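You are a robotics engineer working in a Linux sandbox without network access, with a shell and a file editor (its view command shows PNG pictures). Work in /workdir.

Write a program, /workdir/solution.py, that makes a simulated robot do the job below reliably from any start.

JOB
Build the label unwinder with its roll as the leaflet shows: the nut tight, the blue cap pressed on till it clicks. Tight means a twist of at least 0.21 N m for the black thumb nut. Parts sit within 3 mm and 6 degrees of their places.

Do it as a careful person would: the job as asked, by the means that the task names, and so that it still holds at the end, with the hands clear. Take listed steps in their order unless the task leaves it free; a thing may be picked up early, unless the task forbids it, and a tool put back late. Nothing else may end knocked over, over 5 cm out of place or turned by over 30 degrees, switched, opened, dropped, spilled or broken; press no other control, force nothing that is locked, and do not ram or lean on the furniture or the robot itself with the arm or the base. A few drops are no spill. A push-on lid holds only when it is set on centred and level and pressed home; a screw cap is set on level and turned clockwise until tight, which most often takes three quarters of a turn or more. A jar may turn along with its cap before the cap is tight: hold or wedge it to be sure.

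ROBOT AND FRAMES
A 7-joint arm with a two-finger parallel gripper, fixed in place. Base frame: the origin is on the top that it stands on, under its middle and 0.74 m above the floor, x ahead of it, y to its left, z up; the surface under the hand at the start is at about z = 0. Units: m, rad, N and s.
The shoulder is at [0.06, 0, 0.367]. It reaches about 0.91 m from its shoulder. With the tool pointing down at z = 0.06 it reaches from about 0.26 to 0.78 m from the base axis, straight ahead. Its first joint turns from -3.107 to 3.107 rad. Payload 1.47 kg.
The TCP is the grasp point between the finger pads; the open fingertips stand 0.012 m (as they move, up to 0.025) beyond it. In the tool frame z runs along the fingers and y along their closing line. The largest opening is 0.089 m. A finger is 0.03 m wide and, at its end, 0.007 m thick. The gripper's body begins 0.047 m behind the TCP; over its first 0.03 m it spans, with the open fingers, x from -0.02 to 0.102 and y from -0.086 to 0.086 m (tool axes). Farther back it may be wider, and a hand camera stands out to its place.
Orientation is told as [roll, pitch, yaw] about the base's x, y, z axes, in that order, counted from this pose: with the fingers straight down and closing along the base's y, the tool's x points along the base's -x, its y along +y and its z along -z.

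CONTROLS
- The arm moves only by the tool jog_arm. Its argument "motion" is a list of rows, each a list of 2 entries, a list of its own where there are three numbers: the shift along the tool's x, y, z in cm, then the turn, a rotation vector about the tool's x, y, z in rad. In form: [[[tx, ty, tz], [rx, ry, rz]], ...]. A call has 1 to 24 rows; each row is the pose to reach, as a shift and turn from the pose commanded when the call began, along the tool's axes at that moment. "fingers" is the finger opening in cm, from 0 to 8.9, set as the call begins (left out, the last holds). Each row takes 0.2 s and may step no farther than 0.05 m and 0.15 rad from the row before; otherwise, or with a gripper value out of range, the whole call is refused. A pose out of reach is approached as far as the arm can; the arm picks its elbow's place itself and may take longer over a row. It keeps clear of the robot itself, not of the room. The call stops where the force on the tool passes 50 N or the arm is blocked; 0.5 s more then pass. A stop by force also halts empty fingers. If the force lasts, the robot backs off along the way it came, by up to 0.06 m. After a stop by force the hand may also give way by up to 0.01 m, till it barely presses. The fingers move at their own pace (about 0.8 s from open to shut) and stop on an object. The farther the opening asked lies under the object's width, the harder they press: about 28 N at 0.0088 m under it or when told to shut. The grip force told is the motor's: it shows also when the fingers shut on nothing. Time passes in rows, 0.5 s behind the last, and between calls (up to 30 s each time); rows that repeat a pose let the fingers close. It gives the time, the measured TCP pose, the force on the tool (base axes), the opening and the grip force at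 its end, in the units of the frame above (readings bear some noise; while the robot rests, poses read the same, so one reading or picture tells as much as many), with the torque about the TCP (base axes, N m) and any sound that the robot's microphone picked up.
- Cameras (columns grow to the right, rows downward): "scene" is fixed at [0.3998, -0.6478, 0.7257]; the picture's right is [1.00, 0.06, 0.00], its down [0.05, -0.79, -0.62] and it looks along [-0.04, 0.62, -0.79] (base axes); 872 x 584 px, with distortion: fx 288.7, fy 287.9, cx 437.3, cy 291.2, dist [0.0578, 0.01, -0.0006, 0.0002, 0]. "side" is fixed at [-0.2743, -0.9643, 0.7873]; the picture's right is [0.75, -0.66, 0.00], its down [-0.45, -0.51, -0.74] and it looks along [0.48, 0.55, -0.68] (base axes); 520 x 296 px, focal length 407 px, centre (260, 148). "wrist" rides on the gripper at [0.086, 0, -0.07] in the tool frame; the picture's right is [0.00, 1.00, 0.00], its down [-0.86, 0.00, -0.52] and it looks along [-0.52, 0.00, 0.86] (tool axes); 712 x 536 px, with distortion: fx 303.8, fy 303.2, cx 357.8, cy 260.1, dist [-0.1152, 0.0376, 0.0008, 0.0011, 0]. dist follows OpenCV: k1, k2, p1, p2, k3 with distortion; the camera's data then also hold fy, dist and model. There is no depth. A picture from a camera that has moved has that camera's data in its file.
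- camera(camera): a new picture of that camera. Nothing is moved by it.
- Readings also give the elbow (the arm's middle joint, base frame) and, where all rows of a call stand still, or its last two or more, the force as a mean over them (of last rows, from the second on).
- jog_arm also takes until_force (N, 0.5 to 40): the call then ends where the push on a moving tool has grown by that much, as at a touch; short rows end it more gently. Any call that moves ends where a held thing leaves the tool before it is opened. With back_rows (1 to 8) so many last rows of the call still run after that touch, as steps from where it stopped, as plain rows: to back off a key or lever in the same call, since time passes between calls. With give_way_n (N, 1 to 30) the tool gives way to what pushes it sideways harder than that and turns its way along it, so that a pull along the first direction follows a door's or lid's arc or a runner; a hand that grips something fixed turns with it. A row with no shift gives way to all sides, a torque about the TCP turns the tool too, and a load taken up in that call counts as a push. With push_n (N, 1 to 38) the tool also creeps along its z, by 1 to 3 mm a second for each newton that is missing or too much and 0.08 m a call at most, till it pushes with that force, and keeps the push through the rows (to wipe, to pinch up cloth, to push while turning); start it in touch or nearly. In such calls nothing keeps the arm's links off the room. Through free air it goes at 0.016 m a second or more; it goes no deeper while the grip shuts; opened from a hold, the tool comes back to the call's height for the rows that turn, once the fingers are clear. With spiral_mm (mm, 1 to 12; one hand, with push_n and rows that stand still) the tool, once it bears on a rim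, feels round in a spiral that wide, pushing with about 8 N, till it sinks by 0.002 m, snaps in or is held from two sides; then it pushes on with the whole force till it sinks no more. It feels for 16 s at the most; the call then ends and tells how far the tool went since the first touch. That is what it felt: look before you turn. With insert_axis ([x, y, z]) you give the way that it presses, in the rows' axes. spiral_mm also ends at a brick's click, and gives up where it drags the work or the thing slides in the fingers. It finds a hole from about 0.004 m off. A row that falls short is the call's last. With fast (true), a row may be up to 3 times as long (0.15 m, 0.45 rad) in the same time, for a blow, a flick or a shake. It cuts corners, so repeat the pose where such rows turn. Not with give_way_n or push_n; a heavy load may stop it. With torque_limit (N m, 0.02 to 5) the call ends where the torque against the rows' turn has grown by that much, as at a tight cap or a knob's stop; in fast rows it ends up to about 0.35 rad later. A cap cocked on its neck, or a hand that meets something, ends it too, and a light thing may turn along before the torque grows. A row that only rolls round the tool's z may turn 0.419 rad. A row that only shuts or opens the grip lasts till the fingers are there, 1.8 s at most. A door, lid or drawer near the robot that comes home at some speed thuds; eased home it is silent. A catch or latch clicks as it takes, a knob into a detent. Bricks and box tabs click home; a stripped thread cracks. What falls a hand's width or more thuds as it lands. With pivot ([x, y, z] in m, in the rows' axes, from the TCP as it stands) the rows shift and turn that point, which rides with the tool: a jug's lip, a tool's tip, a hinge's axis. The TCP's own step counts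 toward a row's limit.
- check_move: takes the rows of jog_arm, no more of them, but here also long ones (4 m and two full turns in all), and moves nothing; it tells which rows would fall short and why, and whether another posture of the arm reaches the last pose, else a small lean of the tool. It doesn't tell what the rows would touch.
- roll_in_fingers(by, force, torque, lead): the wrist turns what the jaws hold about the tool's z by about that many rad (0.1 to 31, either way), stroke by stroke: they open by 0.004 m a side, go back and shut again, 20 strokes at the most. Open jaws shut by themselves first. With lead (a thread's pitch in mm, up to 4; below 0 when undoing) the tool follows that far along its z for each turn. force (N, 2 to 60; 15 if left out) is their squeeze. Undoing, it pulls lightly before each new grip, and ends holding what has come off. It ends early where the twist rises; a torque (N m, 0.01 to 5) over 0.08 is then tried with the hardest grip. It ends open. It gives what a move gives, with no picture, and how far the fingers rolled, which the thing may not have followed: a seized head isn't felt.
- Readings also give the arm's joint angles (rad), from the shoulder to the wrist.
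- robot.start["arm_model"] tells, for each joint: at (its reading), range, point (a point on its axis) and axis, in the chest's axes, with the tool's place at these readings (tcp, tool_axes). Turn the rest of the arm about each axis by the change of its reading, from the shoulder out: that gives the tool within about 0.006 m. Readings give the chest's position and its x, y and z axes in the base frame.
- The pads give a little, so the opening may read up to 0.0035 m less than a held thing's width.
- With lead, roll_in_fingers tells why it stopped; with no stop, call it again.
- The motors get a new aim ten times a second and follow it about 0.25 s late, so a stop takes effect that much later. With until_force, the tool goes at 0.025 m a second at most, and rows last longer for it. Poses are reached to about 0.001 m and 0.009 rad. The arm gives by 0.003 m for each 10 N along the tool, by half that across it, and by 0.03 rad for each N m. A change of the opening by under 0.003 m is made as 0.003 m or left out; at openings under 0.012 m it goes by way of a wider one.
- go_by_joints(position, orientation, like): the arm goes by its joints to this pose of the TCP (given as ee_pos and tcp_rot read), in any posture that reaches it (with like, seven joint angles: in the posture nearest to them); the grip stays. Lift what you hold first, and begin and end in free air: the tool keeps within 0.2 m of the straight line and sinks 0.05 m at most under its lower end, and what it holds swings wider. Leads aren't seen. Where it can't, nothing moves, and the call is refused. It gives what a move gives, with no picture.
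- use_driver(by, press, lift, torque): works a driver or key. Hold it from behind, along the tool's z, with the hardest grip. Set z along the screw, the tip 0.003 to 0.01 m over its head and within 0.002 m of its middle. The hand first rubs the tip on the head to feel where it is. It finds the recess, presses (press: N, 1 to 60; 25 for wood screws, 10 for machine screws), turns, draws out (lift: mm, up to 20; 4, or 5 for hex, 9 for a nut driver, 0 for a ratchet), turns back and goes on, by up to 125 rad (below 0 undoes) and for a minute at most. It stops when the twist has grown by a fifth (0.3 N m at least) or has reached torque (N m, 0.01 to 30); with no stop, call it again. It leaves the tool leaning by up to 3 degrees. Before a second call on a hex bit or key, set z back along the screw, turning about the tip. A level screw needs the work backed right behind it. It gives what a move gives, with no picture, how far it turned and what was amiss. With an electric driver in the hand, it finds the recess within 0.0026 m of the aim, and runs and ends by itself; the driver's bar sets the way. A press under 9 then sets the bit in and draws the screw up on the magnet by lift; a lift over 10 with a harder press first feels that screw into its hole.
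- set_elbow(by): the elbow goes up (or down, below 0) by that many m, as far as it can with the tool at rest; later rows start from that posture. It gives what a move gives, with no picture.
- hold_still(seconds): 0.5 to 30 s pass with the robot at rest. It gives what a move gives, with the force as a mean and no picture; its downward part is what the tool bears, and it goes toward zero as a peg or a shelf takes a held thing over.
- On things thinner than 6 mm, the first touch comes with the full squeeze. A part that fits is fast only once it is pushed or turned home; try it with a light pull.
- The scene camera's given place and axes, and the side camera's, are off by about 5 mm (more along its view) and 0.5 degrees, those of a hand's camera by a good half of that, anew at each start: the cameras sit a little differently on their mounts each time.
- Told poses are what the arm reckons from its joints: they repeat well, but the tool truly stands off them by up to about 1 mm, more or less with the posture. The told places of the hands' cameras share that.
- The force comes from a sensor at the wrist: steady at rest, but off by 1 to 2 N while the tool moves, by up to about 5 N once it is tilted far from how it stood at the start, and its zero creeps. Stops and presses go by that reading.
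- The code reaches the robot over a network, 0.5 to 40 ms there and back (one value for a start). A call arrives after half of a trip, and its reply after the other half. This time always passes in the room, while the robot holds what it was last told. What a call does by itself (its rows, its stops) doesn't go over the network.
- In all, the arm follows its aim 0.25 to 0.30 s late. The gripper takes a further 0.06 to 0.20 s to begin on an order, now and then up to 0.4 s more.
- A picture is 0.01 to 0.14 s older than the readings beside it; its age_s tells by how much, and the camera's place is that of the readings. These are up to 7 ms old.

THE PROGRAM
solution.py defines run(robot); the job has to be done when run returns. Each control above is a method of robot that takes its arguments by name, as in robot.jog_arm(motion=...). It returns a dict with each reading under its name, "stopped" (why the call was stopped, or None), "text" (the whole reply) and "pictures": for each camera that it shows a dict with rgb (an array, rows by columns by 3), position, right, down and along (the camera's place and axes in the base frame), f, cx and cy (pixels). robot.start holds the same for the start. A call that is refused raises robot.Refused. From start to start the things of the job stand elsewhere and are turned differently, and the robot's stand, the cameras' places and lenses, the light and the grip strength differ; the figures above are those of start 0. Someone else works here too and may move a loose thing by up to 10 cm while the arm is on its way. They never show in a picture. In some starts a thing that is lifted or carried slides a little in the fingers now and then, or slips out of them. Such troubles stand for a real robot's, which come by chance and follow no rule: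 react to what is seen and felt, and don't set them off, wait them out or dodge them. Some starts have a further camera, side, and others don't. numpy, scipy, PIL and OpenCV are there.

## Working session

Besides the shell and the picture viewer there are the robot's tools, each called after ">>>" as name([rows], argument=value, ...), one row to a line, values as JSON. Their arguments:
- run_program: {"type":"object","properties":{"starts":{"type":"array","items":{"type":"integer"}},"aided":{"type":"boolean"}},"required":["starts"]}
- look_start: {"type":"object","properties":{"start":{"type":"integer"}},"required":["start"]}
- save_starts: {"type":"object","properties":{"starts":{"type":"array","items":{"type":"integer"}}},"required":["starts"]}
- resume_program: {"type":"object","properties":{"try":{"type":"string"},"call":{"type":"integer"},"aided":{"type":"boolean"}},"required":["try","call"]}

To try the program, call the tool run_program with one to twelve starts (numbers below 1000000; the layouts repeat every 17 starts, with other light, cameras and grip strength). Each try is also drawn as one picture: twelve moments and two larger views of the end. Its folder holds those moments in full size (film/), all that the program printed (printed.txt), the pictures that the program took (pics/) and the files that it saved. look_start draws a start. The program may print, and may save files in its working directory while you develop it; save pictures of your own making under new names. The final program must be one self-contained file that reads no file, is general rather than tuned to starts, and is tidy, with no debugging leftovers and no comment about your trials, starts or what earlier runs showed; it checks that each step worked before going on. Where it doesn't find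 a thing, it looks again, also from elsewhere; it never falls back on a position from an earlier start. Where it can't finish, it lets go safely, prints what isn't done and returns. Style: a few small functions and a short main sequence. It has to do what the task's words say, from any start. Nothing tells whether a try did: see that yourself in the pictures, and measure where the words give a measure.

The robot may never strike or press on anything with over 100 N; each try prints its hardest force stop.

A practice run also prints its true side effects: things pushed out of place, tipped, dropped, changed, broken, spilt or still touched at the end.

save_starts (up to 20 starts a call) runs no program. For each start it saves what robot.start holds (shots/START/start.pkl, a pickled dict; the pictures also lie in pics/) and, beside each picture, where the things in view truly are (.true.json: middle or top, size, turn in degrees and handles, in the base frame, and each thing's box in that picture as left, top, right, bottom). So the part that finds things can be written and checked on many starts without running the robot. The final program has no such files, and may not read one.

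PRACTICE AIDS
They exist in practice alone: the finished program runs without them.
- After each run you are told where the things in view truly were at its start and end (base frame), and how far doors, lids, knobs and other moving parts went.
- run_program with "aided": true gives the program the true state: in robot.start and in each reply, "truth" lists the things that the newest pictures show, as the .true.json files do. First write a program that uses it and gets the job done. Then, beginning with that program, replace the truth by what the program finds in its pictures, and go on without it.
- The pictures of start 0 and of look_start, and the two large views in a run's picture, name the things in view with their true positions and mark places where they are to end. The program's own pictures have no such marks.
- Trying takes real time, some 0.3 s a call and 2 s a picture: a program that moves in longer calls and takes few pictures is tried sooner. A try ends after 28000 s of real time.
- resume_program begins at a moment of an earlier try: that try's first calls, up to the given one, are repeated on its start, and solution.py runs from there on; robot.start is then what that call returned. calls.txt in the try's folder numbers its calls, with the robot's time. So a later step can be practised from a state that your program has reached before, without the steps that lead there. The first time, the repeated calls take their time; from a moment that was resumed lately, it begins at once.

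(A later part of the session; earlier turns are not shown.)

```bash
cd /workdir && cat src/e_bench.py src/f_job.py
```

```text
# ---------------------------------------------------------------- what stands where

PLATE_BOX = PLATE * [[-0.5, -0.5, 0], [0.5, 0.5, 1]]
PEDESTAL = np.array([[-0.13, -0.135, 0.068], [0.14, 0.225, 0.1]])
HAND_BOXES = ([[-0.022, -0.062, -0.08], [0.022, 0.062, -0.047]],
              [[-0.04, -0.062, -0.16], [0.04, 0.062, -0.08]],
              [[0.06, -0.025, -0.11], [0.105, 0.025, -0.047]],
              [[-0.07, -0.03, -0.16], [-0.04, 0.03, -0.1]],
              [[-0.045, -0.045, -0.26], [0.045, 0.045, -0.16]])
VOXEL = 0.01


@lru_cache
def hand_points(opening):
    return np.vstack([box_points(box, 0.008) for box in finger_boxes(opening)[:4]]
                     + [box_points(box, 0.022) for box in (*finger_boxes(opening)[4:], *HAND_BOXES)])


def post_shape(post):
    return ((post.radius, PLATE[2], post.top), *([COLLAR] if post is SHORT_POST else []))


class Bench:
    """The poses of the plate and the parts, and a map of everything else."""

    def __init__(self):
        self.plate = None
        self.loose = {}         # part: pose
        self.mounted = {}       # part: height of its foot on its post
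        self.blocked = []       # poses of the tool on the way to which the hand met something
        self.free = self.corner = None

    def on_post(self, post, z=0.0):
        return make_pose(apply(self.plate, [post.offset, 0, z]), self.plate[:3, :3])

    def bodies(self, without=None):
        """Shape and pose of the posts and the parts."""
        return ([(post_shape(post), self.on_post(post)) for post in (SPINDLE, SHORT_POST)]
                + [(part.shape, pose) for part, pose in self.loose.items() if part is not without]
                + [(part.shape, self.on_post(part.post, z)) for part, z in self.mounted.items() if part is not without])

    def is_threaded(self, part):
        """Whether a loose part is on its post, at any height."""
        return np.linalg.norm((self.loose[part] - self.on_post(part.post))[:2, 3]) < 0.004

    def stacks(self, with_posts=False):
        """Foot and shape, in the plate's frame, of what sits on each post."""
        shapes = {post: list(post_shape(post)[0 if with_posts else 1:]) for post in (SPINDLE, SHORT_POST)}
        for part, z in self.mounted.items():
            shapes[part.post] += [(r, z + low, z + high) for r, low, high in part.shape]
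        return [(np.array([post.offset, 0, 0]), shape) for post, shape in shapes.items() if shape]

    def hulls(self):
        """Points that span the plate and each body, the plate first."""
        return [apply(self.plate, box_points(PLATE_BOX, 1))] + [apply(pose, shape_points(shape)) for shape, pose in self.bodies()]

    def distance(self, points, without=None):
        """How far points are from the known things."""
        return np.min([box_distance(apply(np.linalg.inv(self.plate), points), *PLATE_BOX), box_distance(points, *PEDESTAL)]
                      + [shape_distance(shape, apply(np.linalg.inv(pose), points)) for shape, pose in self.bodies(without)], 0)

    def map_room(self, views):
        """Carves away the space through which wood or a known thing is seen.

        What is left counts as solid up to a bottle's height, and farther in as high as a leaning leaflet.
        """
        self.corner = np.r_[self.plate[:2, 3] - 0.7, 0]
        cells = self.corner + VOXEL * np.stack(np.mgrid[:141, :141, :21], -1)
        solid = np.ones(cells.shape[:3], bool)
        for view in views:
            bare = view.masks["ground"] | view.hull_mask(self.hulls(), grow=5)
            bare = ndimage.binary_opening(ndimage.binary_closing(bare, iterations=2), iterations=4) & view.masks["seen"]
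            solid[solid] = ~view.sample(bare, view.project(cells[solid]))
        depth = VOXEL * ndimage.distance_transform_edt(solid[..., 0])
        solid = np.logical_and.accumulate(solid, axis=2) & (cells[..., 2] < 0.07 + 2 * depth[..., None])
        self.free = VOXEL * (ndimage.distance_transform_edt(~solid) - ndimage.distance_transform_edt(solid))

    def room_distance(self, points):
        """How far points are from the things that are only mapped; negative inside them."""
        return ndimage.map_coordinates(self.free, np.moveaxis((points - self.corner) / VOXEL, -1, 0), order=1, mode="nearest")

    def ground(self, points):
        """The height of the bench, the plate or its stacks under some points."""
        local = apply(np.linalg.inv(self.plate), points) * [1, 1, 0]
        return np.max([PLATE[2] * (box_distance(local, *PLATE_BOX) <= 0)] + [
            high * (np.linalg.norm(local - foot, axis=-1) < r) for foot, shape in self.stacks() for r, _, high in shape], 0)

    def taken(self, floor):
        """The cells of a floor that known things cover."""
        return self.distance(floor.cells + 0.004 * UP) < 0.003

    def in_the_open(self, place):
        """The nearest place, towards the plate, over which the hand has room to turn."""
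        places = np.linspace([*place[:2], 0.18], self.plate[:3, 3] + 0.18 * UP, 30)
        return places[np.argmax(np.minimum(self.room_distance(places), 0.19)), :2]


# ---------------------------------------------------------------- choosing poses

TWISTS = np.arange(-2.7, 2.71, 0.3)
LEANS = (0.0, 0.2, -0.2, 0.35, -0.35, 0.5, -0.5, 0.65, -0.65)
LEAN_RANGE = (-1.08, 0.55)      # beyond it the wrist or the camera meets the bench before the fingertips do
GAP = 0.018             # how much wider than a part the fingers open


class Grip(NamedTuple):
    cost: float
    tool: np.ndarray
    width: float        # of what is between the fingers


def grip_pose(part, lean):
    """The tool's pose in the frame of the part that it holds."""
    axes, reach = tool_pose([0, 0, 0], 0, lean)[:3, :3], fingertip_reach(part.width)
    on_axis = axes @ [np.clip(0.035 * lean, -0.0105, 0.0105), 0, reach]
    return make_pose([-on_axis[0], 0, part.tips + reach * np.cos(lean) + 0.015 * abs(np.sin(lean))], axes)


def crowding(bench, grip, part):
    """A cost for how near the open hand comes to other things at a grip and on its way there."""
    hand = hand_points(grip.width + GAP)
    points = np.vstack([apply(raised(grip.tool, grip.tool[2, 3] + up), hand) for up in (0, 0.025, 0.06)])
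    known, room = bench.distance(points, part).min(), bench.room_distance(points).min()
    if known < 0.0015 or min(points[:, 2].min(), bench.distance(points).min()) < 0.001:
        return np.inf
    return (max(0, 1 - known / 0.014) ** 2 + 0.5 * max(0, 1 - room / 0.03) ** 2 + 200 * max(0, -room)
            + 2 * sum(apart(grip.tool, tool) < 0.025 for tool in bench.blocked))


def best_grip(arm, bench, part, grips):
    """The cheapest of some grips, counting the room around it and the arm's ease."""
    least, best = np.inf, None
    for grip in sorted(grips, key=lambda g: g.cost):
        if grip.cost >= least:
            break
        cost = grip.cost + crowding(bench, grip, part)
        if cost < least:
            postures = [arm.solve(raised(grip.tool, z)) for z in (grip.tool[2, 3], CAREFUL_HEIGHT, TRAVEL_HEIGHT)]
            if all(joints is not None and abs(joints[6]) < 2.8 for joints in postures):
                cramped = max(0, 0.28 - arm.polar(wrist_of(grip.tool))[0])
                cost += 0.04 * postures[0][6] ** 2 + 0.1 * postures[0][4] ** 2 + 10 * cramped
                least, best = min((least, best), (cost, grip), key=lambda pair: pair[0])
    if best is None:
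        raise Trouble("the hand finds no room")
    return best


def around(arm, position):
    """Upright poses at a place, turned to suit each twist of the hand."""
    return [make_pose(position, turn(yaw_of(arm.twisted(position, twist)) * UP)) for twist in TWISTS]


def top_grips(arm, part, place):
    """Grips on a standing part: upright where they can be, leaning where they must."""
    tip = turn(np.cross(UP, place[:3, 2]))
    return [Grip(bool(lean) + abs(lean), make_pose(place[:3, 3], tip @ pose[:3, :3]) @ grip_pose(part, lean), part.width)
            for pose in around(arm, place[:3, 3]) for lean in LEANS]


def side_grips(part, place):
    """Grips on a fallen part: best those that let it be turned up far; by its ends it can only be moved."""
    middle, axis = apply(place, part.height / 2 * UP), place[:3, 2]
    floor, grips = apply(place, shape_points(part.shape))[:, 2].min(), []
    yaws = np.arctan2(axis[1], axis[0]) + np.arange(0, 6.2, np.pi / 8 if axis[2] < -0.98 else np.pi / 2)
    for yaw, lean in product(yaws, np.linspace(*LEAN_RANGE, 12)):
        axes = tool_pose(middle, yaw, lean)[:3, :3]
        left = min(abs(upright - np.clip(upright, *LEAN_RANGE)) for upright in uprighting_leans(part, axis @ axes))
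        cost, width = (2 * left, part.width) if abs(axis @ axes[:, 1]) < 0.6 else (2, part.height)
        reach = fingertip_reach(width)
        for aside, depth in product((-0.01, -0.005, 0, 0.005, 0.01), (0.003, 0.006, 0.009, 0.012)):
            tool = make_pose(middle - axes @ [aside, 0, reach - depth], axes)
            if apply(tool, [[-0.015, 0, reach], [0.015, 0, reach]])[:, 2].min() > floor + 0.002:
                grips.append(Grip(cost + 0.3 * abs(lean) + 15 * abs(aside) + 40 * (0.012 - depth), tool, width))
    return grips


def uprighting_leans(part, axis):
    """The leans of the hand at which a part would stand, given its axis in the tool frame."""
    return [np.arctan2(-way * axis[0], -way * axis[2]) for way in ((1, -1) if part.reversible else (1,))]


def plan_grip(arm, bench, part):
    place = bench.loose[part]
    return best_grip(arm, bench, part, top_grips(arm, part, place) if place[2, 2] > 0.8 else side_grips(part, place))


def plan_set_down(arm, bench, part):
    """The tool's pose that stands the held part on an empty place, as nearly upright as the hand allows."""
    upright = min(uprighting_leans(part, arm.held[:3, 2]), key=lambda lean: abs(lean - np.mean(LEAN_RANGE)))
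    body, places, grips = apply(arm.held, shape_points(part.shape)), free_places(arm, bench, part.radius), []
    for lean in np.clip(upright, *LEAN_RANGE) * np.array([1, 0.9, 0.75, 0.5, 0]):
        axes = tool_pose([0, 0, 0], 0, lean)[:3, :3]
        rest = max(-(body @ axes[2]).min(), 0.002 - (hand_points(arm.width) @ axes[2]).min())
        tool = make_pose([-body.mean(0) @ axes[0], 0, rest], axes)
        grips += [Grip(3 * abs(upright - lean) + 0.05 * rank, pose @ tool, arm.width)
                  for rank, place in enumerate(places) for pose in around(arm, place)]
    return best_grip(arm, bench, part, grips).tool


def free_places(arm, bench, radius):
    """Some empty places on the bench that are easy to reach, the best first."""
    places = bench.plate[:3, 3] + box_points([[-0.4, -0.4, 0], [0.4, 0.4, 0]], 0.02)[::2]
    room = np.minimum(bench.distance(places + 0.002 * UP), bench.room_distance(places) - 0.03) - radius
    headroom = bench.room_distance(places + 0.18 * UP)
    reach, way = (np.linalg.norm(places[:, :2] - origin, axis=1) for origin in (arm.column, arm.pose[:2, 3]))
    merit = np.minimum(room, 0.07) + 0.3 * np.minimum(headroom, 0.25) - 0.6 * np.maximum(np.abs(reach - 0.52) - 0.05, 0) - 0.04 * way
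    return places[np.argsort(-merit)[:12:2]]


def strain(arm, plate):
    """How far a post stands outside the ring in which the upright hand works well."""
    return max(abs(arm.polar(apply(plate, [post.offset, 0, 0]))[0] - 0.47) - 0.23 for post in (SPINDLE, SHORT_POST))


def plan_drag(arm, bench):
    """A short, clear shift that brings the base into easy reach."""
    rim = box_points(PLATE_BOX * [1, 1, 0], 0.02)

    def cost(shift):
        if strain(arm, shifted(bench.plate, shift)) > -0.035:
            return np.inf
        swept = np.vstack([apply(shifted(bench.plate, share * shift), rim) for share in (0.5, 1)])
        room = min([bench.room_distance(swept).min()] + [np.linalg.norm(swept - pose[:3, 3], axis=1).min() - part.radius
                                                         for part, pose in bench.loose.items()])
        return np.linalg.norm(shift) + 3 * max(0, 0.05 - room)

    shift = min(np.vstack([circle(length, 0, 24) for length in np.arange(0.04, 0.25, 0.015)]), key=cost)
    if cost(shift) == np.inf:
        raise Trouble("the unwinder base cannot be brought into reach")
    return shift


# ---------------------------------------------------------------- looking

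ON_BENCH = (0.01, 0.01, 0, 0, 0, 0.05)
LEVEL = (0.005, 0.005, 0, 0, 0, 0.3)
ANYHOW = (0.005, 0.005, 0.005, 0.3, 0.3, 0.3)


def look_around(arm, middle, twists, aside=0.0):
    views = []
    for twist in twists if arm.twist_of(arm.pose) > 0 else twists[::-1]:
        position = middle + aside * arm.twisted(middle, twist)[:3, 1]
        arm.travel(arm.twisted(arm.within_reach(position), twist))
        views.append(arm.look())
    return views


def look_towards(arm, middle, place):
    """Views from three poses round a middle, each facing a place."""
    twists, views = (2, 0, -2), []
    for twist in twists if arm.twist_of(arm.pose) > 0 else twists[::-1]:
        position = arm.within_reach(middle + 0.06 * arm.twisted(middle, twist)[:3, 0])
        facing = tool_pose(position, np.arctan2(place[1] - position[1], place[0] - position[0]))
        arm.travel(arm.twisted(position, np.clip(arm.twist_of(facing), -2.6, 2.6)))
        views.append(arm.look())
    return views


def find_plate(arm):
    """The plate's rough place, from the fixed camera or else with the hand's too."""
    views = [View(arm.robot.start["pictures"]["scene"])]
    score, plate = spot_plate(Floor(views, arm.column, 0.95))
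    if score < 0.6:
        views = look_around(arm, np.r_[arm.pose[:2, 3], 0.32], (2.4, 0.8, -0.8, -2.4))
        views.append(View(arm.robot.camera(camera="scene")["pictures"]["scene"]))
        score, plate = spot_plate(Floor(views, arm.column, 0.95))
    if score < 0.45:
        raise Trouble("the unwinder base is nowhere to be seen")
    return plate


def survey(arm, bench, parts=()):
    """Looks all round from above the plate; measures it and the camera's seat, finds parts and maps the rest."""
    for _ in range(3):
        middle = bench.plate[:2, 3]
        views = look_around(arm, np.r_[middle, 0.3], (2.4, 0.8, -0.8, -2.4), 0.08)
        views += look_around(arm, np.r_[middle, TRAVEL_HEIGHT], (1.8, 0, -1.8))
        _, plate = spot_plate(Floor(views[2:], middle, 0.26))
        plate, fit = fit_outline(views, plate_outline, plate, ON_BENCH, 10, calibrate=True)
        posts = partial(base_outline, bench.stacks(with_posts=True))
        bench.plate = max((plate, plate @ tilted([0, 0, 0], np.pi, 0)),
                          key=lambda pose: fit_outline(views, posts, pose, (0.0005, 0.0005, 0, 0, 0, 0), 2)[1])
        if fit > 0.6:
            floor = Floor(views, bench.plate[:2, 3], 0.62)
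            bench.loose = {part: pose for part, pose in bench.loose.items() if part not in parts}
            for part in sorted(parts, key=lambda p: -p.radius):
                score, place = spot_standing(floor, part, bench.taken(floor))
< truncated lines 291-310 >
...d.sum() / max(len(found), 8)


def fit_part(views, part, guess, spread, reach):
    pose, fit = fit_outline(views, partial(part_outline, part), guess, spread, reach)
    return pose, fit if colour_share(views, part, pose) > 0.3 else 0


def measure_part(view, bench, part):
    """Measures a loose part anew; one that stands on the bench may have been moved a little."""
    guesses = [bench.loose.pop(part)]
    if np.allclose(guesses[0][2], [0, 0, 1, 0]):
        floor = Floor([view], guesses[0][:2, 3], 0.16)
        guesses.append(make_pose(spot_standing(floor, part, bench.taken(floor))[1]))
    place, fit = max((fit_part([view], part, guess, ON_BENCH, reach) for guess in guesses for reach in (8, 3)),
                     key=lambda found: found[1])
    if fit < 0.5:
        raise Trouble("it is not where it was seen")
    bench.loose[part] = place


def measure_in_hand(arm, view, part):
    """Follows the held part where it has slid or swung in the fingers."""
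    pad, best, held = apply(view.tool, (fingertip_reach(part.width) - 0.008) * UP), 0.4, view.tool @ arm.held
    for swing, slide in product((0, 0.2, -0.2, 0.45, -0.45), (0, -0.004, -0.008, -0.012, 0.005, 0.01)):
        spin = turn(swing * view.tool[:3, 1])
        guess = make_pose(pad - spin @ pad + slide * UP, spin) @ held
        pose, fit = fit_outline([view], partial(part_outline, part), guess, (0.0007, 0.0004, 0.002, 0, 0.01 + abs(swing), 0),
                                4, axes=view.tool[:3, :3])
        if fit > best + 0.1 + 0.1 * bool(swing):
            best, arm.held = fit, np.linalg.inv(view.tool) @ pose
        if best > 0.8:
            break


def find_on_post(views, bench, part):
    """A part's pose on its post, or None if it is not seen there."""
    fits = []
    for z in np.arange(part.seat, part.post.top + 0.004, 0.005):
        pose, fit = fit_part(views, part, bench.on_post(part.post, z), (0.0007, 0.0007, 0.002, 0, 0, 0), 3)
        fits.append((fit, pose[2, 3]))
        if fit > 0.75:
            break
    fit, z = max(fits)
    return bench.on_post(part.post, z) if fit > 0.5 else None


# ---------------------------------------------------------------- searching for a lost part

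def look_closely(arm, bench, part, place):
    """Views of a place from three sides, in which the base counts as ground."""
    views = look_towards(arm, np.r_[bench.in_the_open(place), TRAVEL_HEIGHT], place)
    for view in views:
        plate = view.hull_mask(bench.hulls()[:1], grow=1)
        if plate.any():
            view.masks[part.colour] &= ~plate | (np.abs(np.log((view.image + 4) / (np.median(view.image[plate], 0) + 4))).max(2) > 0.3)
        view.masks["ground"] |= view.hull_mask(bench.hulls(), grow=3) & ~view.masks[part.colour]
    return views


def spot_anyhow(views, bench, part, middle, half, refuted=()):
    """Score and rough place of a part that stands or lies on the bench or on the base."""
    floor = Floor(views, middle, half, bench.ground)
    taken = bench.taken(floor)
    for place in refuted:
        taken |= np.linalg.norm((floor.cells - place)[..., :2], axis=2) < part.radius + 0.005
    return max((spot(floor, part, taken) for spot in (spot_standing, spot_lying)), key=lambda found: found[0])


def resting(pose, part, height):
    return shifted(pose, (height - apply(pose, shape_points(part.shape))[:, 2].min()) * UP)


def measure_anyhow(views, bench, part, near):
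    """The pose of a part that lies in any way near a place, or None."""
    _, place = spot_anyhow(views, bench, part, near, 0.04 + part.radius)
    guesses = [resting(tilted(place, heading, tilt) @ make_pose(-part.height / 2 * UP), part, place[2])
               for tilt in np.pi / 6 * np.arange(4 if part.reversible else 7)
               for heading in np.linspace(0, 2 * np.pi, 1 + int(15 * np.sin(tilt)), endpoint=False)]
    guesses.sort(key=lambda guess: -colour_share(views, part, guess))
    level = [fit_part(views, part, guess, LEVEL, 6) for guess in guesses if abs(guess[2, 2] - round(guess[2, 2])) < 0.01]
    aslant = [fit_part(views, part, guess, ANYHOW, 8) for guess in guesses[:16]]
    pose, fit = max(level + [(pose, fit - 0.1) for pose, fit in aslant], key=lambda found: found[1])
    if part.reversible and pose[2, 2] < 0:
        pose = pose @ tilted(part.height * UP, 0, np.pi)
    if pose[2, 2] > 0.99:
        pose = make_pose(pose[:3, 3])
    points = apply(pose, shape_points(part.shape))
    gap = np.minimum(points[:, 2], bench.distance(points)).min()
    return shifted(pose, -gap * UP) if fit > 0.5 and abs(gap) < 0.006 else None


def search(arm, bench, part):
    """A lost part's pose: it is looked for near the hand, on its post, and then all over the bench."""
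    arm.open(WIDEST)
    here, refuted = arm.pose[:3, 3], []
    tour = bench.plate[:3, 3] + np.vstack([np.zeros(3), circle(0.3, 0, 5)])
    for middle in [here, *sorted(tour, key=lambda place: np.linalg.norm(place - here))]:
        views = look_closely(arm, bench, part, middle)
        pose = find_on_post(views, bench, part) if np.linalg.norm((middle - bench.plate[:3, 3])[:2]) < 0.2 else None
        for _ in range(3):
            score, place = spot_anyhow(views, bench, part, middle, 0.3, refuted)
            if pose is not None or score < 0.3:
                break
            near = np.linalg.norm((place - middle)[:2]) < 0.08
            pose = measure_anyhow(views if near else look_closely(arm, bench, part, place), bench, part, place)
            refuted.append(place)
        if pose is not None:
            return pose
    raise Trouble("it is nowhere to be seen")


# ---------------------------------------------------------------- handling

def pick(arm, bench, part):
    """Closes the fingers on a loose part, following it if it is moved meanwhile."""
    for _ in range(4):
        place, grip = bench.loose[part], plan_grip(arm, bench, part)
        arm.travel(raised(grip.tool, TRAVEL_HEIGHT))
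        arm.open(grip.width + GAP)
        for gap in (0.04, 0):
            measure_part(arm.look(), bench, part)
            tool = bench.loose[part] @ np.linalg.inv(place) @ grip.tool
            if np.linalg.norm((tool - grip.tool)[:3, 3]) > 0.008:
                break
            approach(arm, bench, tool, gap)
        else:
            return close_on(arm, part, bench.loose.pop(part), grip.width)
    raise Trouble("it does not stay where it is")


def approach(arm, bench, tool, gap):
    """Comes down to a gap over a grip; a grip where the hand meets something is avoided from then on."""
    try:
        arm.lower(raised(tool, min(tool[2, 3] + gap, TRAVEL_HEIGHT)))
    except Trouble:
        bench.blocked.append(tool)
        raise


def close_on(arm, part, place, width):
    arm.grip(width if place[2, 2] > 0.8 else min(width, *(2 * r for r, _, _ in part.shape)), part.squeeze)
    arm.held = np.linalg.inv(arm.pose) @ place
    arm.held[1, 3] -= apply(arm.held, part.height / 2 * UP)[1]


def lift(arm):
    """Lifts the held part gently; tells whether it came free."""
    return arm.glide(shifted(arm.aim, 0.012 * UP), step=0.006, until_force=7)


def let_go(arm):
    arm.open(arm.width + GAP)
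    arm.rise()


def set_down(arm, bench, part):
    """Puts the held part on an empty place; tells its pose if it is sure to stand there."""
    arm.rise()
    measure_in_hand(arm, arm.look(), part)
    tool = plan_set_down(arm, bench, part)
    arm.travel(raised(tool, tool[2, 3] + 0.025))
    arm.glide(shifted(tool, -0.001 * UP), step=0.002, until_force=4)
    place, gently = arm.pose @ arm.held, abs(lean_of(tool)) < 0.7
    let_go(arm)
    return make_pose([*place[:2, 3], 0]) if gently and place[2, 2] > 0.99 else None


def fetch(arm, bench, part):
    """Takes a part so that it stands in line with the fingers; stands it up or moves it nearer first if need be."""
    for _ in range(5):
        pick(arm, bench, part)
        lift(arm)
        if arm.held[2, 2] < -0.995:
            return
        place = set_down(arm, bench, part)
        bench.loose[part] = search(arm, bench, part) if place is None else place
    raise Trouble("it cannot be taken upright")


def over_post(arm, bench, part, heading, gap):
    """The tool's pose that holds the part upright at a gap over its post, the hand turned to a heading."""
    axis = turn(heading * UP) @ TOOL_DOWN @ arm.held[:3, 2]
    axes = turn(np.cross(axis, UP)) @ turn(heading * UP) @ TOOL_DOWN
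    return make_pose(bench.on_post(part.post, part.post.top + gap)[:3, 3] - axes @ arm.held[:3, 3], axes)


def aim_at_post(arm, bench, part):
    """Holds the part upright just over its post, after a fresh look at both."""
    for _ in range(3):
        grips = [Grip(0.4 * (pose[:3, 0] @ bench.plate[:3, 0]) ** 2, over_post(arm, bench, part, yaw_of(pose), 0), arm.width)
                 for pose in around(arm, bench.on_post(part.post)[:3, 3])]
        arm.travel(shifted(best_grip(arm, bench, part, grips).tool, 0.022 * UP))
        view = arm.look()
        measure_in_hand(arm, view, part)
        if arm.held[2, 2] > -0.99:
            raise Trouble("it has swung in the fingers")
        if measure_plate(view, bench, [apply(view.tool @ arm.held, shape_points(part.shape))]):
            return arm.move(over_post(arm, bench, part, yaw_of(arm.aim), 0.012))
        survey(arm, bench)
    raise Trouble("the unwinder base is not where it was seen")


def slide_down(arm, part, foot, slack):
    """Lowers the held part along its post to a height, feeling for the way where it catches."""
    def height():
        return (arm.pose @ arm.held)[2, 3]

    def press(down_to, step, force):
        return height() < down_to + 0.001 or arm.glide(shifted(arm.aim, (down_to - height()) * UP), step, until_force=force)

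    entered = max(foot, part.post.top - 0.006)
    if press(entered, 0.0015, 6):
        press(foot, 0.003, 6)
    for spiral in (True, True, False):
        if height() > foot + slack:
            press(foot, 0.0025, 9)
        if height() > foot + slack and spiral:
            arm.call("jog_arm", motion=[STILL] * 3, push_n=5, spiral_mm=2 if height() < entered else 4)
    if height() > foot + slack:
        raise Trouble("it does not go on to its post")


def tighten_nut(arm):
    """Screws the nut down, then measures the twist that it bears."""
    arm.held, arm.least_width = None, 0
    for _ in range(4):
        if "torque asked for" in arm.call("roll_in_fingers", by=12, force=15, torque=0.27, lead=1.25)["text"]:
            break
    rest = arm.state["torque"][2]
    arm.grip(NUT.width, NUT.squeeze)
    twists = [0.0]
    while max(twists) < 1.4 * TIGHT and len(twists) < 17:
        twists.append(arm.call("jog_arm", arm.aim @ tilted([0, 0, 0], 0.025, 0), motion=[[[0, 0, 0], [0, 0, 0.025]]])["torque"][2] - rest)
    print(f"The nut bears a twist of {max(twists):.2f} N m.")
    if max(twists) < 1.1 * TIGHT:
        raise Trouble("it is not tight")


def press_cap(arm):
    """Sets the cap on its post and presses till the click is heard; failing that, tries it with a light pull."""
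    arm.glide(shifted(arm.aim, (CAP.seat + 0.005 - (arm.pose @ arm.held)[2, 3]) * UP), 0.0015, until_force=6)
    start = arm.pose
    for force in (25, 35):
        if "snap" in arm.call("jog_arm", motion=[STILL] * 3, push_n=force, spiral_mm=4)["text"]:
            return print("The cap has clicked.")
        if not arm.is_at(start, 0.016):
            raise Trouble("it has missed its post")
    if lift(arm):
        raise Trouble("it did not click")


def push_home(arm, part):
    if part is CAP:
        press_cap(arm)
    elif part is NUT:
        slide_down(arm, part, part.post.top - 0.0055, 0.003)
        tighten_nut(arm)
    else:
        palm_on_post = part.post.top - 0.042 - arm.held[2, 3]
        slide_down(arm, part, max(part.seat - 0.001, palm_on_post), 0.007)


def is_seated(bench, part):
    return bench.is_threaded(part) and bench.loose[part][2, 3] < part.seat + 0.003


def put_on(arm, bench, part):
    """One try at bringing a part from wherever it is to its seat."""
    if part not in bench.loose:
        bench.loose[part] = search(arm, bench, part)
    if part not in (NUT, CAP) and is_seated(bench, part):
        return
    if bench.is_threaded(part):
        pick(arm, bench, part)
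    else:
        fetch(arm, bench, part)
        aim_at_post(arm, bench, part)
    push_home(arm, part)
    let_go(arm)
    pose = find_on_post([arm.look()], bench, part)
    bench.loose[part] = search(arm, bench, part) if pose is None else pose
    if not is_seated(bench, part):
        raise Trouble("it is not on its seat")


def free_hand(arm, bench, part):
    """Sets down what the hand holds, unless that is fast on its post, and draws back."""
    with suppress(Trouble):
        if arm.held is not None and lift(arm):
            set_down(arm, bench, part)
    with suppress(Trouble):
        if arm.held is not None:
            arm.glide(shifted(arm.aim, -arm.height * UP), step=0.003, until_force=4)
    with suppress(Trouble):
        let_go(arm)


def mount(arm, bench, part):
    for _ in range(TRIES):
        try:
            put_on(arm, bench, part)
            bench.mounted[part] = bench.loose.pop(part)[2, 3]
            return
        except Trouble as why:
            print(f"Trouble with the {part.name}: {why}.")
            bench.loose.pop(part, None)
            free_hand(arm, bench, part)
    raise Trouble(f"the {part.name} could not be put on")


def drag_base(arm, bench):
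    """Pulls the base into easy reach by one of its bare posts, with the fingers closing along the pull."""
    post = min((SPINDLE, SHORT_POST), key=lambda p: abs(arm.polar(bench.on_post(p)[:3, 3])[0] - 0.47))
    handle = Part("post", "", post_shape(post), (0, 0), 2 * post.radius, max(0.026, post.top - 0.063), post, 0)
    shift = plan_drag(arm, bench)
    grips = [grip._replace(cost=grip.cost + 4 - 4 * (grip.tool[:3, 1] @ shift / np.linalg.norm(shift)) ** 2)
             for grip in top_grips(arm, handle, bench.on_post(post))]
    tool = best_grip(arm, bench, handle, grips).tool
    arm.travel(raised(tool, TRAVEL_HEIGHT))
    arm.open(handle.width + GAP)
    if measure_plate(arm.look(), bench):
        arm.lower(tool)
        arm.grip(handle.width, handle.squeeze)
        arm.glide(shifted(arm.aim, shift), step=0.008)
        bench.plate = shifted(bench.plate, shift)
        let_go(arm)
    survey(arm, bench, PARTS)


def run(robot):
    arm, bench = Arm(robot), Bench()
    try:
        bench.plate = find_plate(arm)
        survey(arm, bench, PARTS)
        if strain(arm, bench.plate) > 0:
            drag_base(arm, bench)
        for part in PARTS:
            mount(arm, bench, part)
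        print("The unwinder is built.")
    except Trouble as why:
        print(f"Stopped: {why}. Not done:", ", ".join(part.name for part in PARTS if part not in bench.mounted))
    with suppress(Trouble):
        arm.open(0.05)
        arm.move(shifted(arm.aim, (CLEAR_HEIGHT - arm.height) * UP))
```

```bash
cd /workdir && cat src/b_vision.py src/c_fit.py; sed -n 45,85p src/f_job.py
```

```text
# ---------------------------------------------------------------- pictures

MOUNT_SPREAD = np.array([0.003, 0.003, 0.003, 0.005, 0.005, 0.005])
WOOD = np.array([0.73, 0.575, 0.37])     # the bench's colour, as a unit vector
EDGE = 1.5              # the least step in colour per pixel that counts as an edge


def colour_features(rgb):
    """Warmth, greenness and brightness of each pixel, as logarithms relative to the bench's wood."""
    log = np.log(cv2.GaussianBlur(rgb.astype(np.float32), (0, 0), 0.8) + 4)
    red, blue = log[..., 0] - log[..., 1], log[..., 2] - log[..., 1]
    features = np.dstack([red - blue, -red - blue, log.mean(2)])
    brown = (red - blue > 0.25) & (red > 0) & (red < 0.42) & (blue < -0.1) & (blue > -0.65) & (features[..., 2] > 3.3)
    wood = np.median(features[brown], 0) if brown.sum() > 2000 else np.array([0.43, 0.15, 4.5])
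    return np.moveaxis(features - wood, 2, 0)


def colour_masks(rgb):
    warm, green, bright = colour_features(rgb)
    neutral = (warm < -0.24) & (warm > -1.05) & (np.abs(green + 0.08) < 0.28)
    return {"ground": (warm > -0.24) & (warm < 0.36) & (np.abs(green) < 0.2),
            "green": green > 0.4,
            "red": (green < -0.38) & (warm > -0.08),
            "orange": ((warm > 0.36) | (warm > 0.1) & (green < -0.2)) & (green > -0.62),
            "blue": (warm < -0.95) & (green > -0.6) & (green < 0.4),
            "light": neutral & (bright > -0.45),
            "dark": neutral & (bright < -0.35),
            "plate": neutral & (warm < -0.45) & (bright < 0.15)}


def camera_pose(picture):
    axes = np.column_stack([picture[k] for k in ("right", "down", "along")])
    return make_pose(picture["position"], Rotation.from_matrix(axes).as_matrix())


class View:
    """A picture with its camera. The hand camera rides on a seat on the tool; mount holds that seat's small errors."""

    def __init__(self, picture, tool=None, opening=None, seat=None, mount=np.zeros(6)):
        self.told = camera_pose(picture) if tool is None else tool @ seat
        self.focal = np.array([picture["f"], picture.get("fy", picture["f"])])
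        self.centre = np.array([picture["cx"], picture["cy"]])
        self.dist = picture.get("dist", np.zeros(5))
        self.mount, self.tool, self.opening = mount, tool, opening
        self.image = cv2.GaussianBlur(picture["rgb"].astype(np.float32), (0, 0), 0.7)
        self.masks = colour_masks(picture["rgb"])
        self.masks["picture"] = np.ones(self.image.shape[:2], bool)
        self.masks["seen"] = self.masks["picture"] if tool is None else ~self.hand_mask()

    @property
    def pose(self):
        return self.told @ make_pose(self.mount[:3], turn(self.mount[3:]))

    def project(self, points):
        local = apply(np.linalg.inv(self.pose), points)
        x, y = (local[..., k] / np.maximum(local[..., 2], 1e-4) for k in (0, 1))
        k1, k2, p1, p2, k3 = self.dist
        r2 = np.minimum(x * x + y * y, 4)
        radial = 1 + r2 * (k1 + r2 * (k2 + r2 * k3))
        bent = np.stack([x * radial + 2 * p1 * x * y + p2 * (r2 + 2 * x * x),
                         y * radial + 2 * p2 * x * y + p1 * (r2 + 2 * y * y)], -1)
        return np.where(local[..., 2:] > 0.01, bent * self.focal + self.centre, -1e3)

    def hull_mask(self, point_sets, grow=0):
        """The pixels covered by some convex bodies, each given by points."""
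        mask = np.zeros(self.image.shape[:2], np.uint8)
        for points in point_sets:
            pixels = self.project(points)
            if np.abs(pixels).max() < 5e3 and pixels.min() > -1e3:
                cv2.fillConvexPoly(mask, cv2.convexHull(np.round(pixels).astype(np.int32)), 1)
        return cv2.dilate(mask, np.ones((2 * grow + 1,) * 2, np.uint8)) > 0

    def hand_mask(self):
        corners = [apply(self.tool, list(product(*box.T))) for box in finger_boxes(self.opening)]
        mask = self.hull_mask(corners, grow=9)
        mask[int(0.86 * len(mask)):] = True
        return mask

    def shows(self, points):
        """Which points lie in the picture and not behind the hand."""
        pixels = self.project(points)
        if self.tool is None:
            return self.sample("seen", pixels)
        local = apply(np.linalg.inv(self.tool), points)
        between = (np.abs(local[..., 1]) < self.opening / 2 - 0.0005) & (local[..., 2] > -0.02)
        return self.sample("seen", pixels) | between & self.sample("picture", pixels)

    def sample(self, mask, pixels):
        """A mask's values at some pixels; False outside the picture."""
        mask = self.masks[mask] if isinstance(mask, str) else mask
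        column, row = np.moveaxis(np.round(np.clip(pixels, -9, 1e4)).astype(int), -1, 0)
        inside = (column >= 0) & (column < mask.shape[1]) & (row >= 0) & (row < mask.shape[0])
        return inside & mask[row * inside, column * inside]


# ---------------------------------------------------------------- finding things on the bench

CELL = 0.003


class Floor:
    """A square of the bench seen from above, put together from several views; ground gives its height."""

    def __init__(self, views, middle, half, ground=None):
        steps = np.arange(-half, half, CELL)
        self.cells = np.stack(np.meshgrid(middle[0] + steps, middle[1] + steps, [0.0], indexing="ij"), -1)[:, :, 0]
        if ground:
            self.cells[..., 2] = ground(self.cells)
        self.views, self.pixels = views, {}

    def at(self, view, mask, z):
        key = (view, round(z / 0.006))
        if key not in self.pixels:
            self.pixels[key] = view.project(self.cells + 0.006 * key[1] * UP).astype(np.float32)
        return view.sample(mask, self.pixels[key])

    def evidence(self, colour, low, high):
        """Per cell: the share of views where that span of heights has the colour, and where the ground shows."""
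        seen, full, clear = np.zeros((3, *self.cells.shape[:2]), np.float32)
        for view in self.views:
            both = self.at(view, "seen", low) & self.at(view, "seen", high)
            seen += both
            full += both & self.at(view, colour, low) & self.at(view, colour, high)
            clear += both & (self.at(view, "ground", low) | self.at(view, "ground", high))
        return full / np.maximum(seen, 1), np.minimum(1, 1.5 * clear / np.maximum(seen, 1))

    def best(self, colour, low, high, footprints, taken=False):
        """Score, place and index of the footprint that is best filled with the colour and ringed by ground."""
        full, clear = self.evidence(colour, low, high)
        full, clear = np.where(taken, 0, full), np.where(taken, 1, clear)
        found = []
        for index, depth in enumerate(footprints):
            inner, ring = (k.astype(np.float32) for k in (depth > 0.001, (depth < -0.002) & (depth > -0.008)))
            score = cv2.filter2D(full, -1, inner / inner.sum()) * cv2.filter2D(clear, -1, ring / ring.sum())
            score = cv2.GaussianBlur(score, (0, 0), 0.6)
            cell = np.unravel_index(score.argmax(), score.shape)
            found.append((float(score[cell]), self.cells[cell], index))
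        return max(found, key=lambda f: f[0])


def kernel_cells(half):
    steps = CELL * np.arange(-int(half / CELL) - 4, int(half / CELL) + 5)
    return np.stack(np.meshgrid(steps, steps, indexing="ij"), -1)


def disc(radius):
    """A footprint: how deep inside it each cell lies."""
    return radius - np.linalg.norm(kernel_cells(radius), axis=-1)


def rectangle(size, yaw):
    local = kernel_cells(np.hypot(*size) / 2) @ turn(yaw * UP)[:2, :2]
    return (np.array(size) / 2 - np.abs(local)).min(-1)


def spot_standing(floor, part, taken):
    """Score and rough place of a part that stands on the ground, outside the cells that are taken."""
    widest = [c for c in part.shape if c[0] == part.radius]
    return floor.best(part.colour, widest[0][1], widest[-1][2], [disc(part.radius)], taken)[:2]


def spot_lying(floor, part, taken):
    footprints = [rectangle((part.height, 2 * part.radius), yaw) for yaw in np.arange(0, np.pi, np.pi / 8)]
    return floor.best(part.colour, part.radius, part.radius, footprints, taken)[:2]


def spot_plate(floor):
    """Score and rough pose of the base plate, up to half a turn."""
    yaws = np.arange(0, np.pi, np.pi / 45)
    score, place, index = floor.best("plate", 0.008, PLATE[2], [rectangle(PLATE[:2], yaw) for yaw in yaws])
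    return score, tilted(place, yaws[index], 0)


# ---------------------------------------------------------------- measuring by outlines

def in_sight(shape, points, eye):
    """Which points a stack of cylinders neither hides from eye nor stands behind."""
    rays = (eye - points) / np.linalg.norm(eye - points, axis=1)[:, None]
    return shape_distance(shape, points[:, None] + np.arange(-0.06, 0.1, 0.001)[:, None] * rays[:, None]).min(1) > -0.0002


def silhouette(shape, eye):
    """Points and tangents of the outline that a stack of cylinders shows to eye, in the stack's frame."""
    points, tangents = [], []
    bearing, distance = np.arctan2(eye[1], eye[0]), np.hypot(eye[0], eye[1])
    for radius, low, high in shape:
        for z in (low, high):
            points.append(circle(radius, z, int(24 + 1500 * radius)))
            tangents.append(np.cross(UP, points[-1]) / radius)
        for side in (1, -1) if distance > radius else ():
            angle = bearing + side * np.arccos(radius / distance)
            points.append(radius * np.array([np.cos(angle), np.sin(angle), 0]) + np.arange(low, high, 0.002)[:, None] * UP)
            tangents.append(np.tile(UP, (len(points[-1]), 1)))
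    points, tangents = np.vstack(points), np.vstack(tangents)
    keep = in_sight(shape, points, eye)
    return points[keep], tangents[keep]


def part_outline(part, eye):
    """A part's silhouette, with the hole in whichever end faces the eye."""
    points, tangents = silhouette(part.shape, eye)
    for bore, z, facing in zip(part.bores, (0, part.height), (-eye[2], eye[2] - part.height)):
        if bore and facing > 0.3 * np.hypot(eye[0], eye[1]):
            hole = circle(bore, z, 24)
            points, tangents = np.vstack([points, hole]), np.vstack([tangents, np.cross(UP, hole) / bore])
    return points, tangents


def plate_outline(eye):
    """The plate's rounded top edges; those facing the eye merge with their shadows and are left out."""
    points, tangents = [], []
    for axis, side in product((0, 1), (1, -1)):
        out = side * np.eye(3)[axis]
        if eye @ out < PLATE[axis] / 2:
            tangent = np.cross(UP, out)
            middle = out * (PLATE[axis] / 2 - PLATE_ROUNDING) + UP * (PLATE[2] - PLATE_ROUNDING)
            graze = np.cross(eye - middle, tangent)
            graze *= np.sign(graze @ out) * PLATE_ROUNDING / np.linalg.norm(graze)
            half = PLATE[1 - axis] / 2 - 0.008
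            points.append(middle + graze + np.arange(-half, half, 0.003)[:, None] * tangent)
            tangents.append(np.tile(tangent, (len(points[-1]), 1)))
    return np.vstack(points), np.vstack(tangents)


def base_outline(stacks, eye):
    """The plate's outline and those of the stacks on it, each given as its foot and its shape."""
    pieces = [plate_outline(eye)]
    for foot, shape in stacks:
        points, tangents = silhouette(shape, eye - foot)
        pieces.append((points + foot, tangents))
    points, tangents = map(np.vstack, zip(*pieces))
    keep = np.all([in_sight(shape, points - foot, eye - foot) for foot, shape in stacks], 0)
    return points[keep], tangents[keep]


def find_edges(view, outline, pose, reach, hidden=None):
    """For the outline's points in plain view: the point, the nearest strong edge, its normal and its strength."""
    points, tangents = outline(apply(np.linalg.inv(pose), view.pose[:3, 3]))
    keep = view.shows(apply(pose, points))
    if hidden is not None:
        keep &= ~view.sample(view.hull_mask(hidden, grow=3), view.project(apply(pose, points)))
    points, tangents = points[keep], tangents[keep]
    if not len(points):
        return points, np.zeros((0, 2)), np.zeros((0, 2)), np.zeros(0)
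    pixels = view.project(apply(pose, points))
    along = view.project(apply(pose, points + 1e-4 * tangents)) - pixels
    along /= np.linalg.norm(along, axis=1)[:, None] + 1e-12
    normal = along[:, ::-1] * [-1, 1]
    steps = np.arange(-reach - 1, reach + 1.1, 0.5)
    profile = 0
    for aside in (-1, 0, 1):
        grid = (pixels[:, None] + steps[:, None] * normal[:, None] + aside * along[:, None]).astype(np.float32)
        profile = profile + cv2.remap(view.image, grid[..., 0], grid[..., 1], cv2.INTER_CUBIC, None, cv2.BORDER_REPLICATE) / 3
    change = profile[:, 2:] - profile[:, :-2]
    shade = (change @ WOOD)[..., None] * WOOD        # the share that a shadow on the bench could cause
    slope, steps = np.linalg.norm(change - 0.65 * shade, axis=2), steps[1:-1]
    peak = 1 + np.argmax((slope * np.exp(-0.5 * (steps / reach) ** 2))[:, 1:-1], 1)
    before, at, after = (slope[np.arange(len(peak)), peak + k] for k in (-1, 0, 1))
    offset = steps[peak] + 0.5 * np.clip(0.5 * (before - after) / np.minimum(before - 2 * at + after, -1e-6), -1, 1)
    return points, pixels + offset[:, None] * normal, normal, at


def fit_outline(views, outline, guess, spread, reach=6, hidden=None, axes=np.eye(3), calibrate=False):
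    """The pose that lays an outline on the pictures' edges, and the share of the outline that fits there.

    spread tells how far the pose may differ from the guess: shifts along and turns about the three axes.
    With calibrate, the hand camera's mount is fitted along with it.
    """
    scale = np.r_[spread, MOUNT_SPREAD] if calibrate else np.array(spread, float)
    free = np.flatnonzero(scale)

    def pose_of(values):
        full = np.zeros(len(scale))
        full[free] = values * scale[free]
        if calibrate:
            views[0].mount[:] = full[6:]
        return make_pose(guess[:3, 3] + axes @ full[:3], turn(axes @ full[3:6]) @ guess[:3, :3])

    def misfit(values, edges):
        pose = pose_of(values)
        return np.concatenate([((view.project(apply(pose, points)) - pixels) * normal).sum(1)
                               for view, (points, pixels, normal, _) in zip(views, edges)])

    values = np.r_[np.zeros(6), views[0].mount / MOUNT_SPREAD][free]
    for span in (reach, reach, (reach + 2) / 2, 2, 2):
        edges = [find_edges(view, outline, pose_of(values), span, hidden) for view in views]
        strong = np.concatenate([strength >= EDGE for *_, strength in edges])
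        errors = misfit(values, edges)
        slopes = np.transpose([(misfit(values + step, edges) - errors) / 0.01 for step in 0.01 * np.eye(len(values))])
        change = np.zeros(len(values))
        for tolerance in (span, span / 2, span / 4, span / 4):
            weights = strong / (1 + ((errors + slopes @ change) / tolerance) ** 2) * 150 * len(views) / max(len(errors), 25)
            change = -np.linalg.solve(slopes.T * weights @ slopes + np.eye(len(values)), slopes.T * weights @ errors + values)
        values = values + change
    fitting = strong & (np.abs(misfit(values, edges)) < 1)
    return pose_of(values), float(fitting.sum() / max(len(fitting), 25))
    for _ in range(3):
        middle = bench.plate[:2, 3]
        views = look_around(arm, np.r_[middle, 0.3], (2.4, 0.8, -0.8, -2.4), 0.08)
        views += look_around(arm, np.r_[middle, TRAVEL_HEIGHT], (1.8, 0, -1.8))
        _, plate = spot_plate(Floor(views[2:], middle, 0.26))
        plate, fit = fit_outline(views, plate_outline, plate, ON_BENCH, 10, calibrate=True)
        posts = partial(base_outline, bench.stacks(with_posts=True))
        bench.plate = max((plate, plate @ tilted([0, 0, 0], np.pi, 0)),
                          key=lambda pose: fit_outline(views, posts, pose, (0.0005, 0.0005, 0, 0, 0, 0), 2)[1])
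        if fit > 0.6:
            floor = Floor(views, bench.plate[:2, 3], 0.62)
            bench.loose = {part: pose for part, pose in bench.loose.items() if part not in parts}
            for part in sorted(parts, key=lambda p: -p.radius):
                score, place = spot_standing(floor, part, bench.taken(floor))
                if score > 0.3:
                    bench.loose[part] = make_pose(place)
            return bench.map_room(views)
        arm.mount[:] = 0
    raise Trouble("the unwinder base cannot be measured")


def measure_plate(view, bench, hidden=None):
    """Follows small shifts of the base; tells whether it is still about where it was."""
    plate, fit = fit_outline([view], partial(base_outline, bench.stacks()), bench.plate, (0.002, 0.002, 0, 0, 0, 0.005), 5, hidden)
    if fit > 0.5:
        bench.plate = plate
    return fit > 0.5


def colour_share(views, part, pose):
    """How much of a part at a pose has its colour in the pictures."""
    points = apply(pose, 0.8 * shape_points(part.shape) + 0.1 * part.height * UP)
    found = np.concatenate([view.sample(part.colour, view.project(points[view.shows(points)])) for view in views])
    return found.sum() / max(len(found), 8)


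def fit_part(views, part, guess, spread, reach):
    pose, fit = fit_outline(views, partial(part_outline, part), guess, spread, reach)
    return pose, fit if colour_share(views, part, pose) > 0.3 else 0
```

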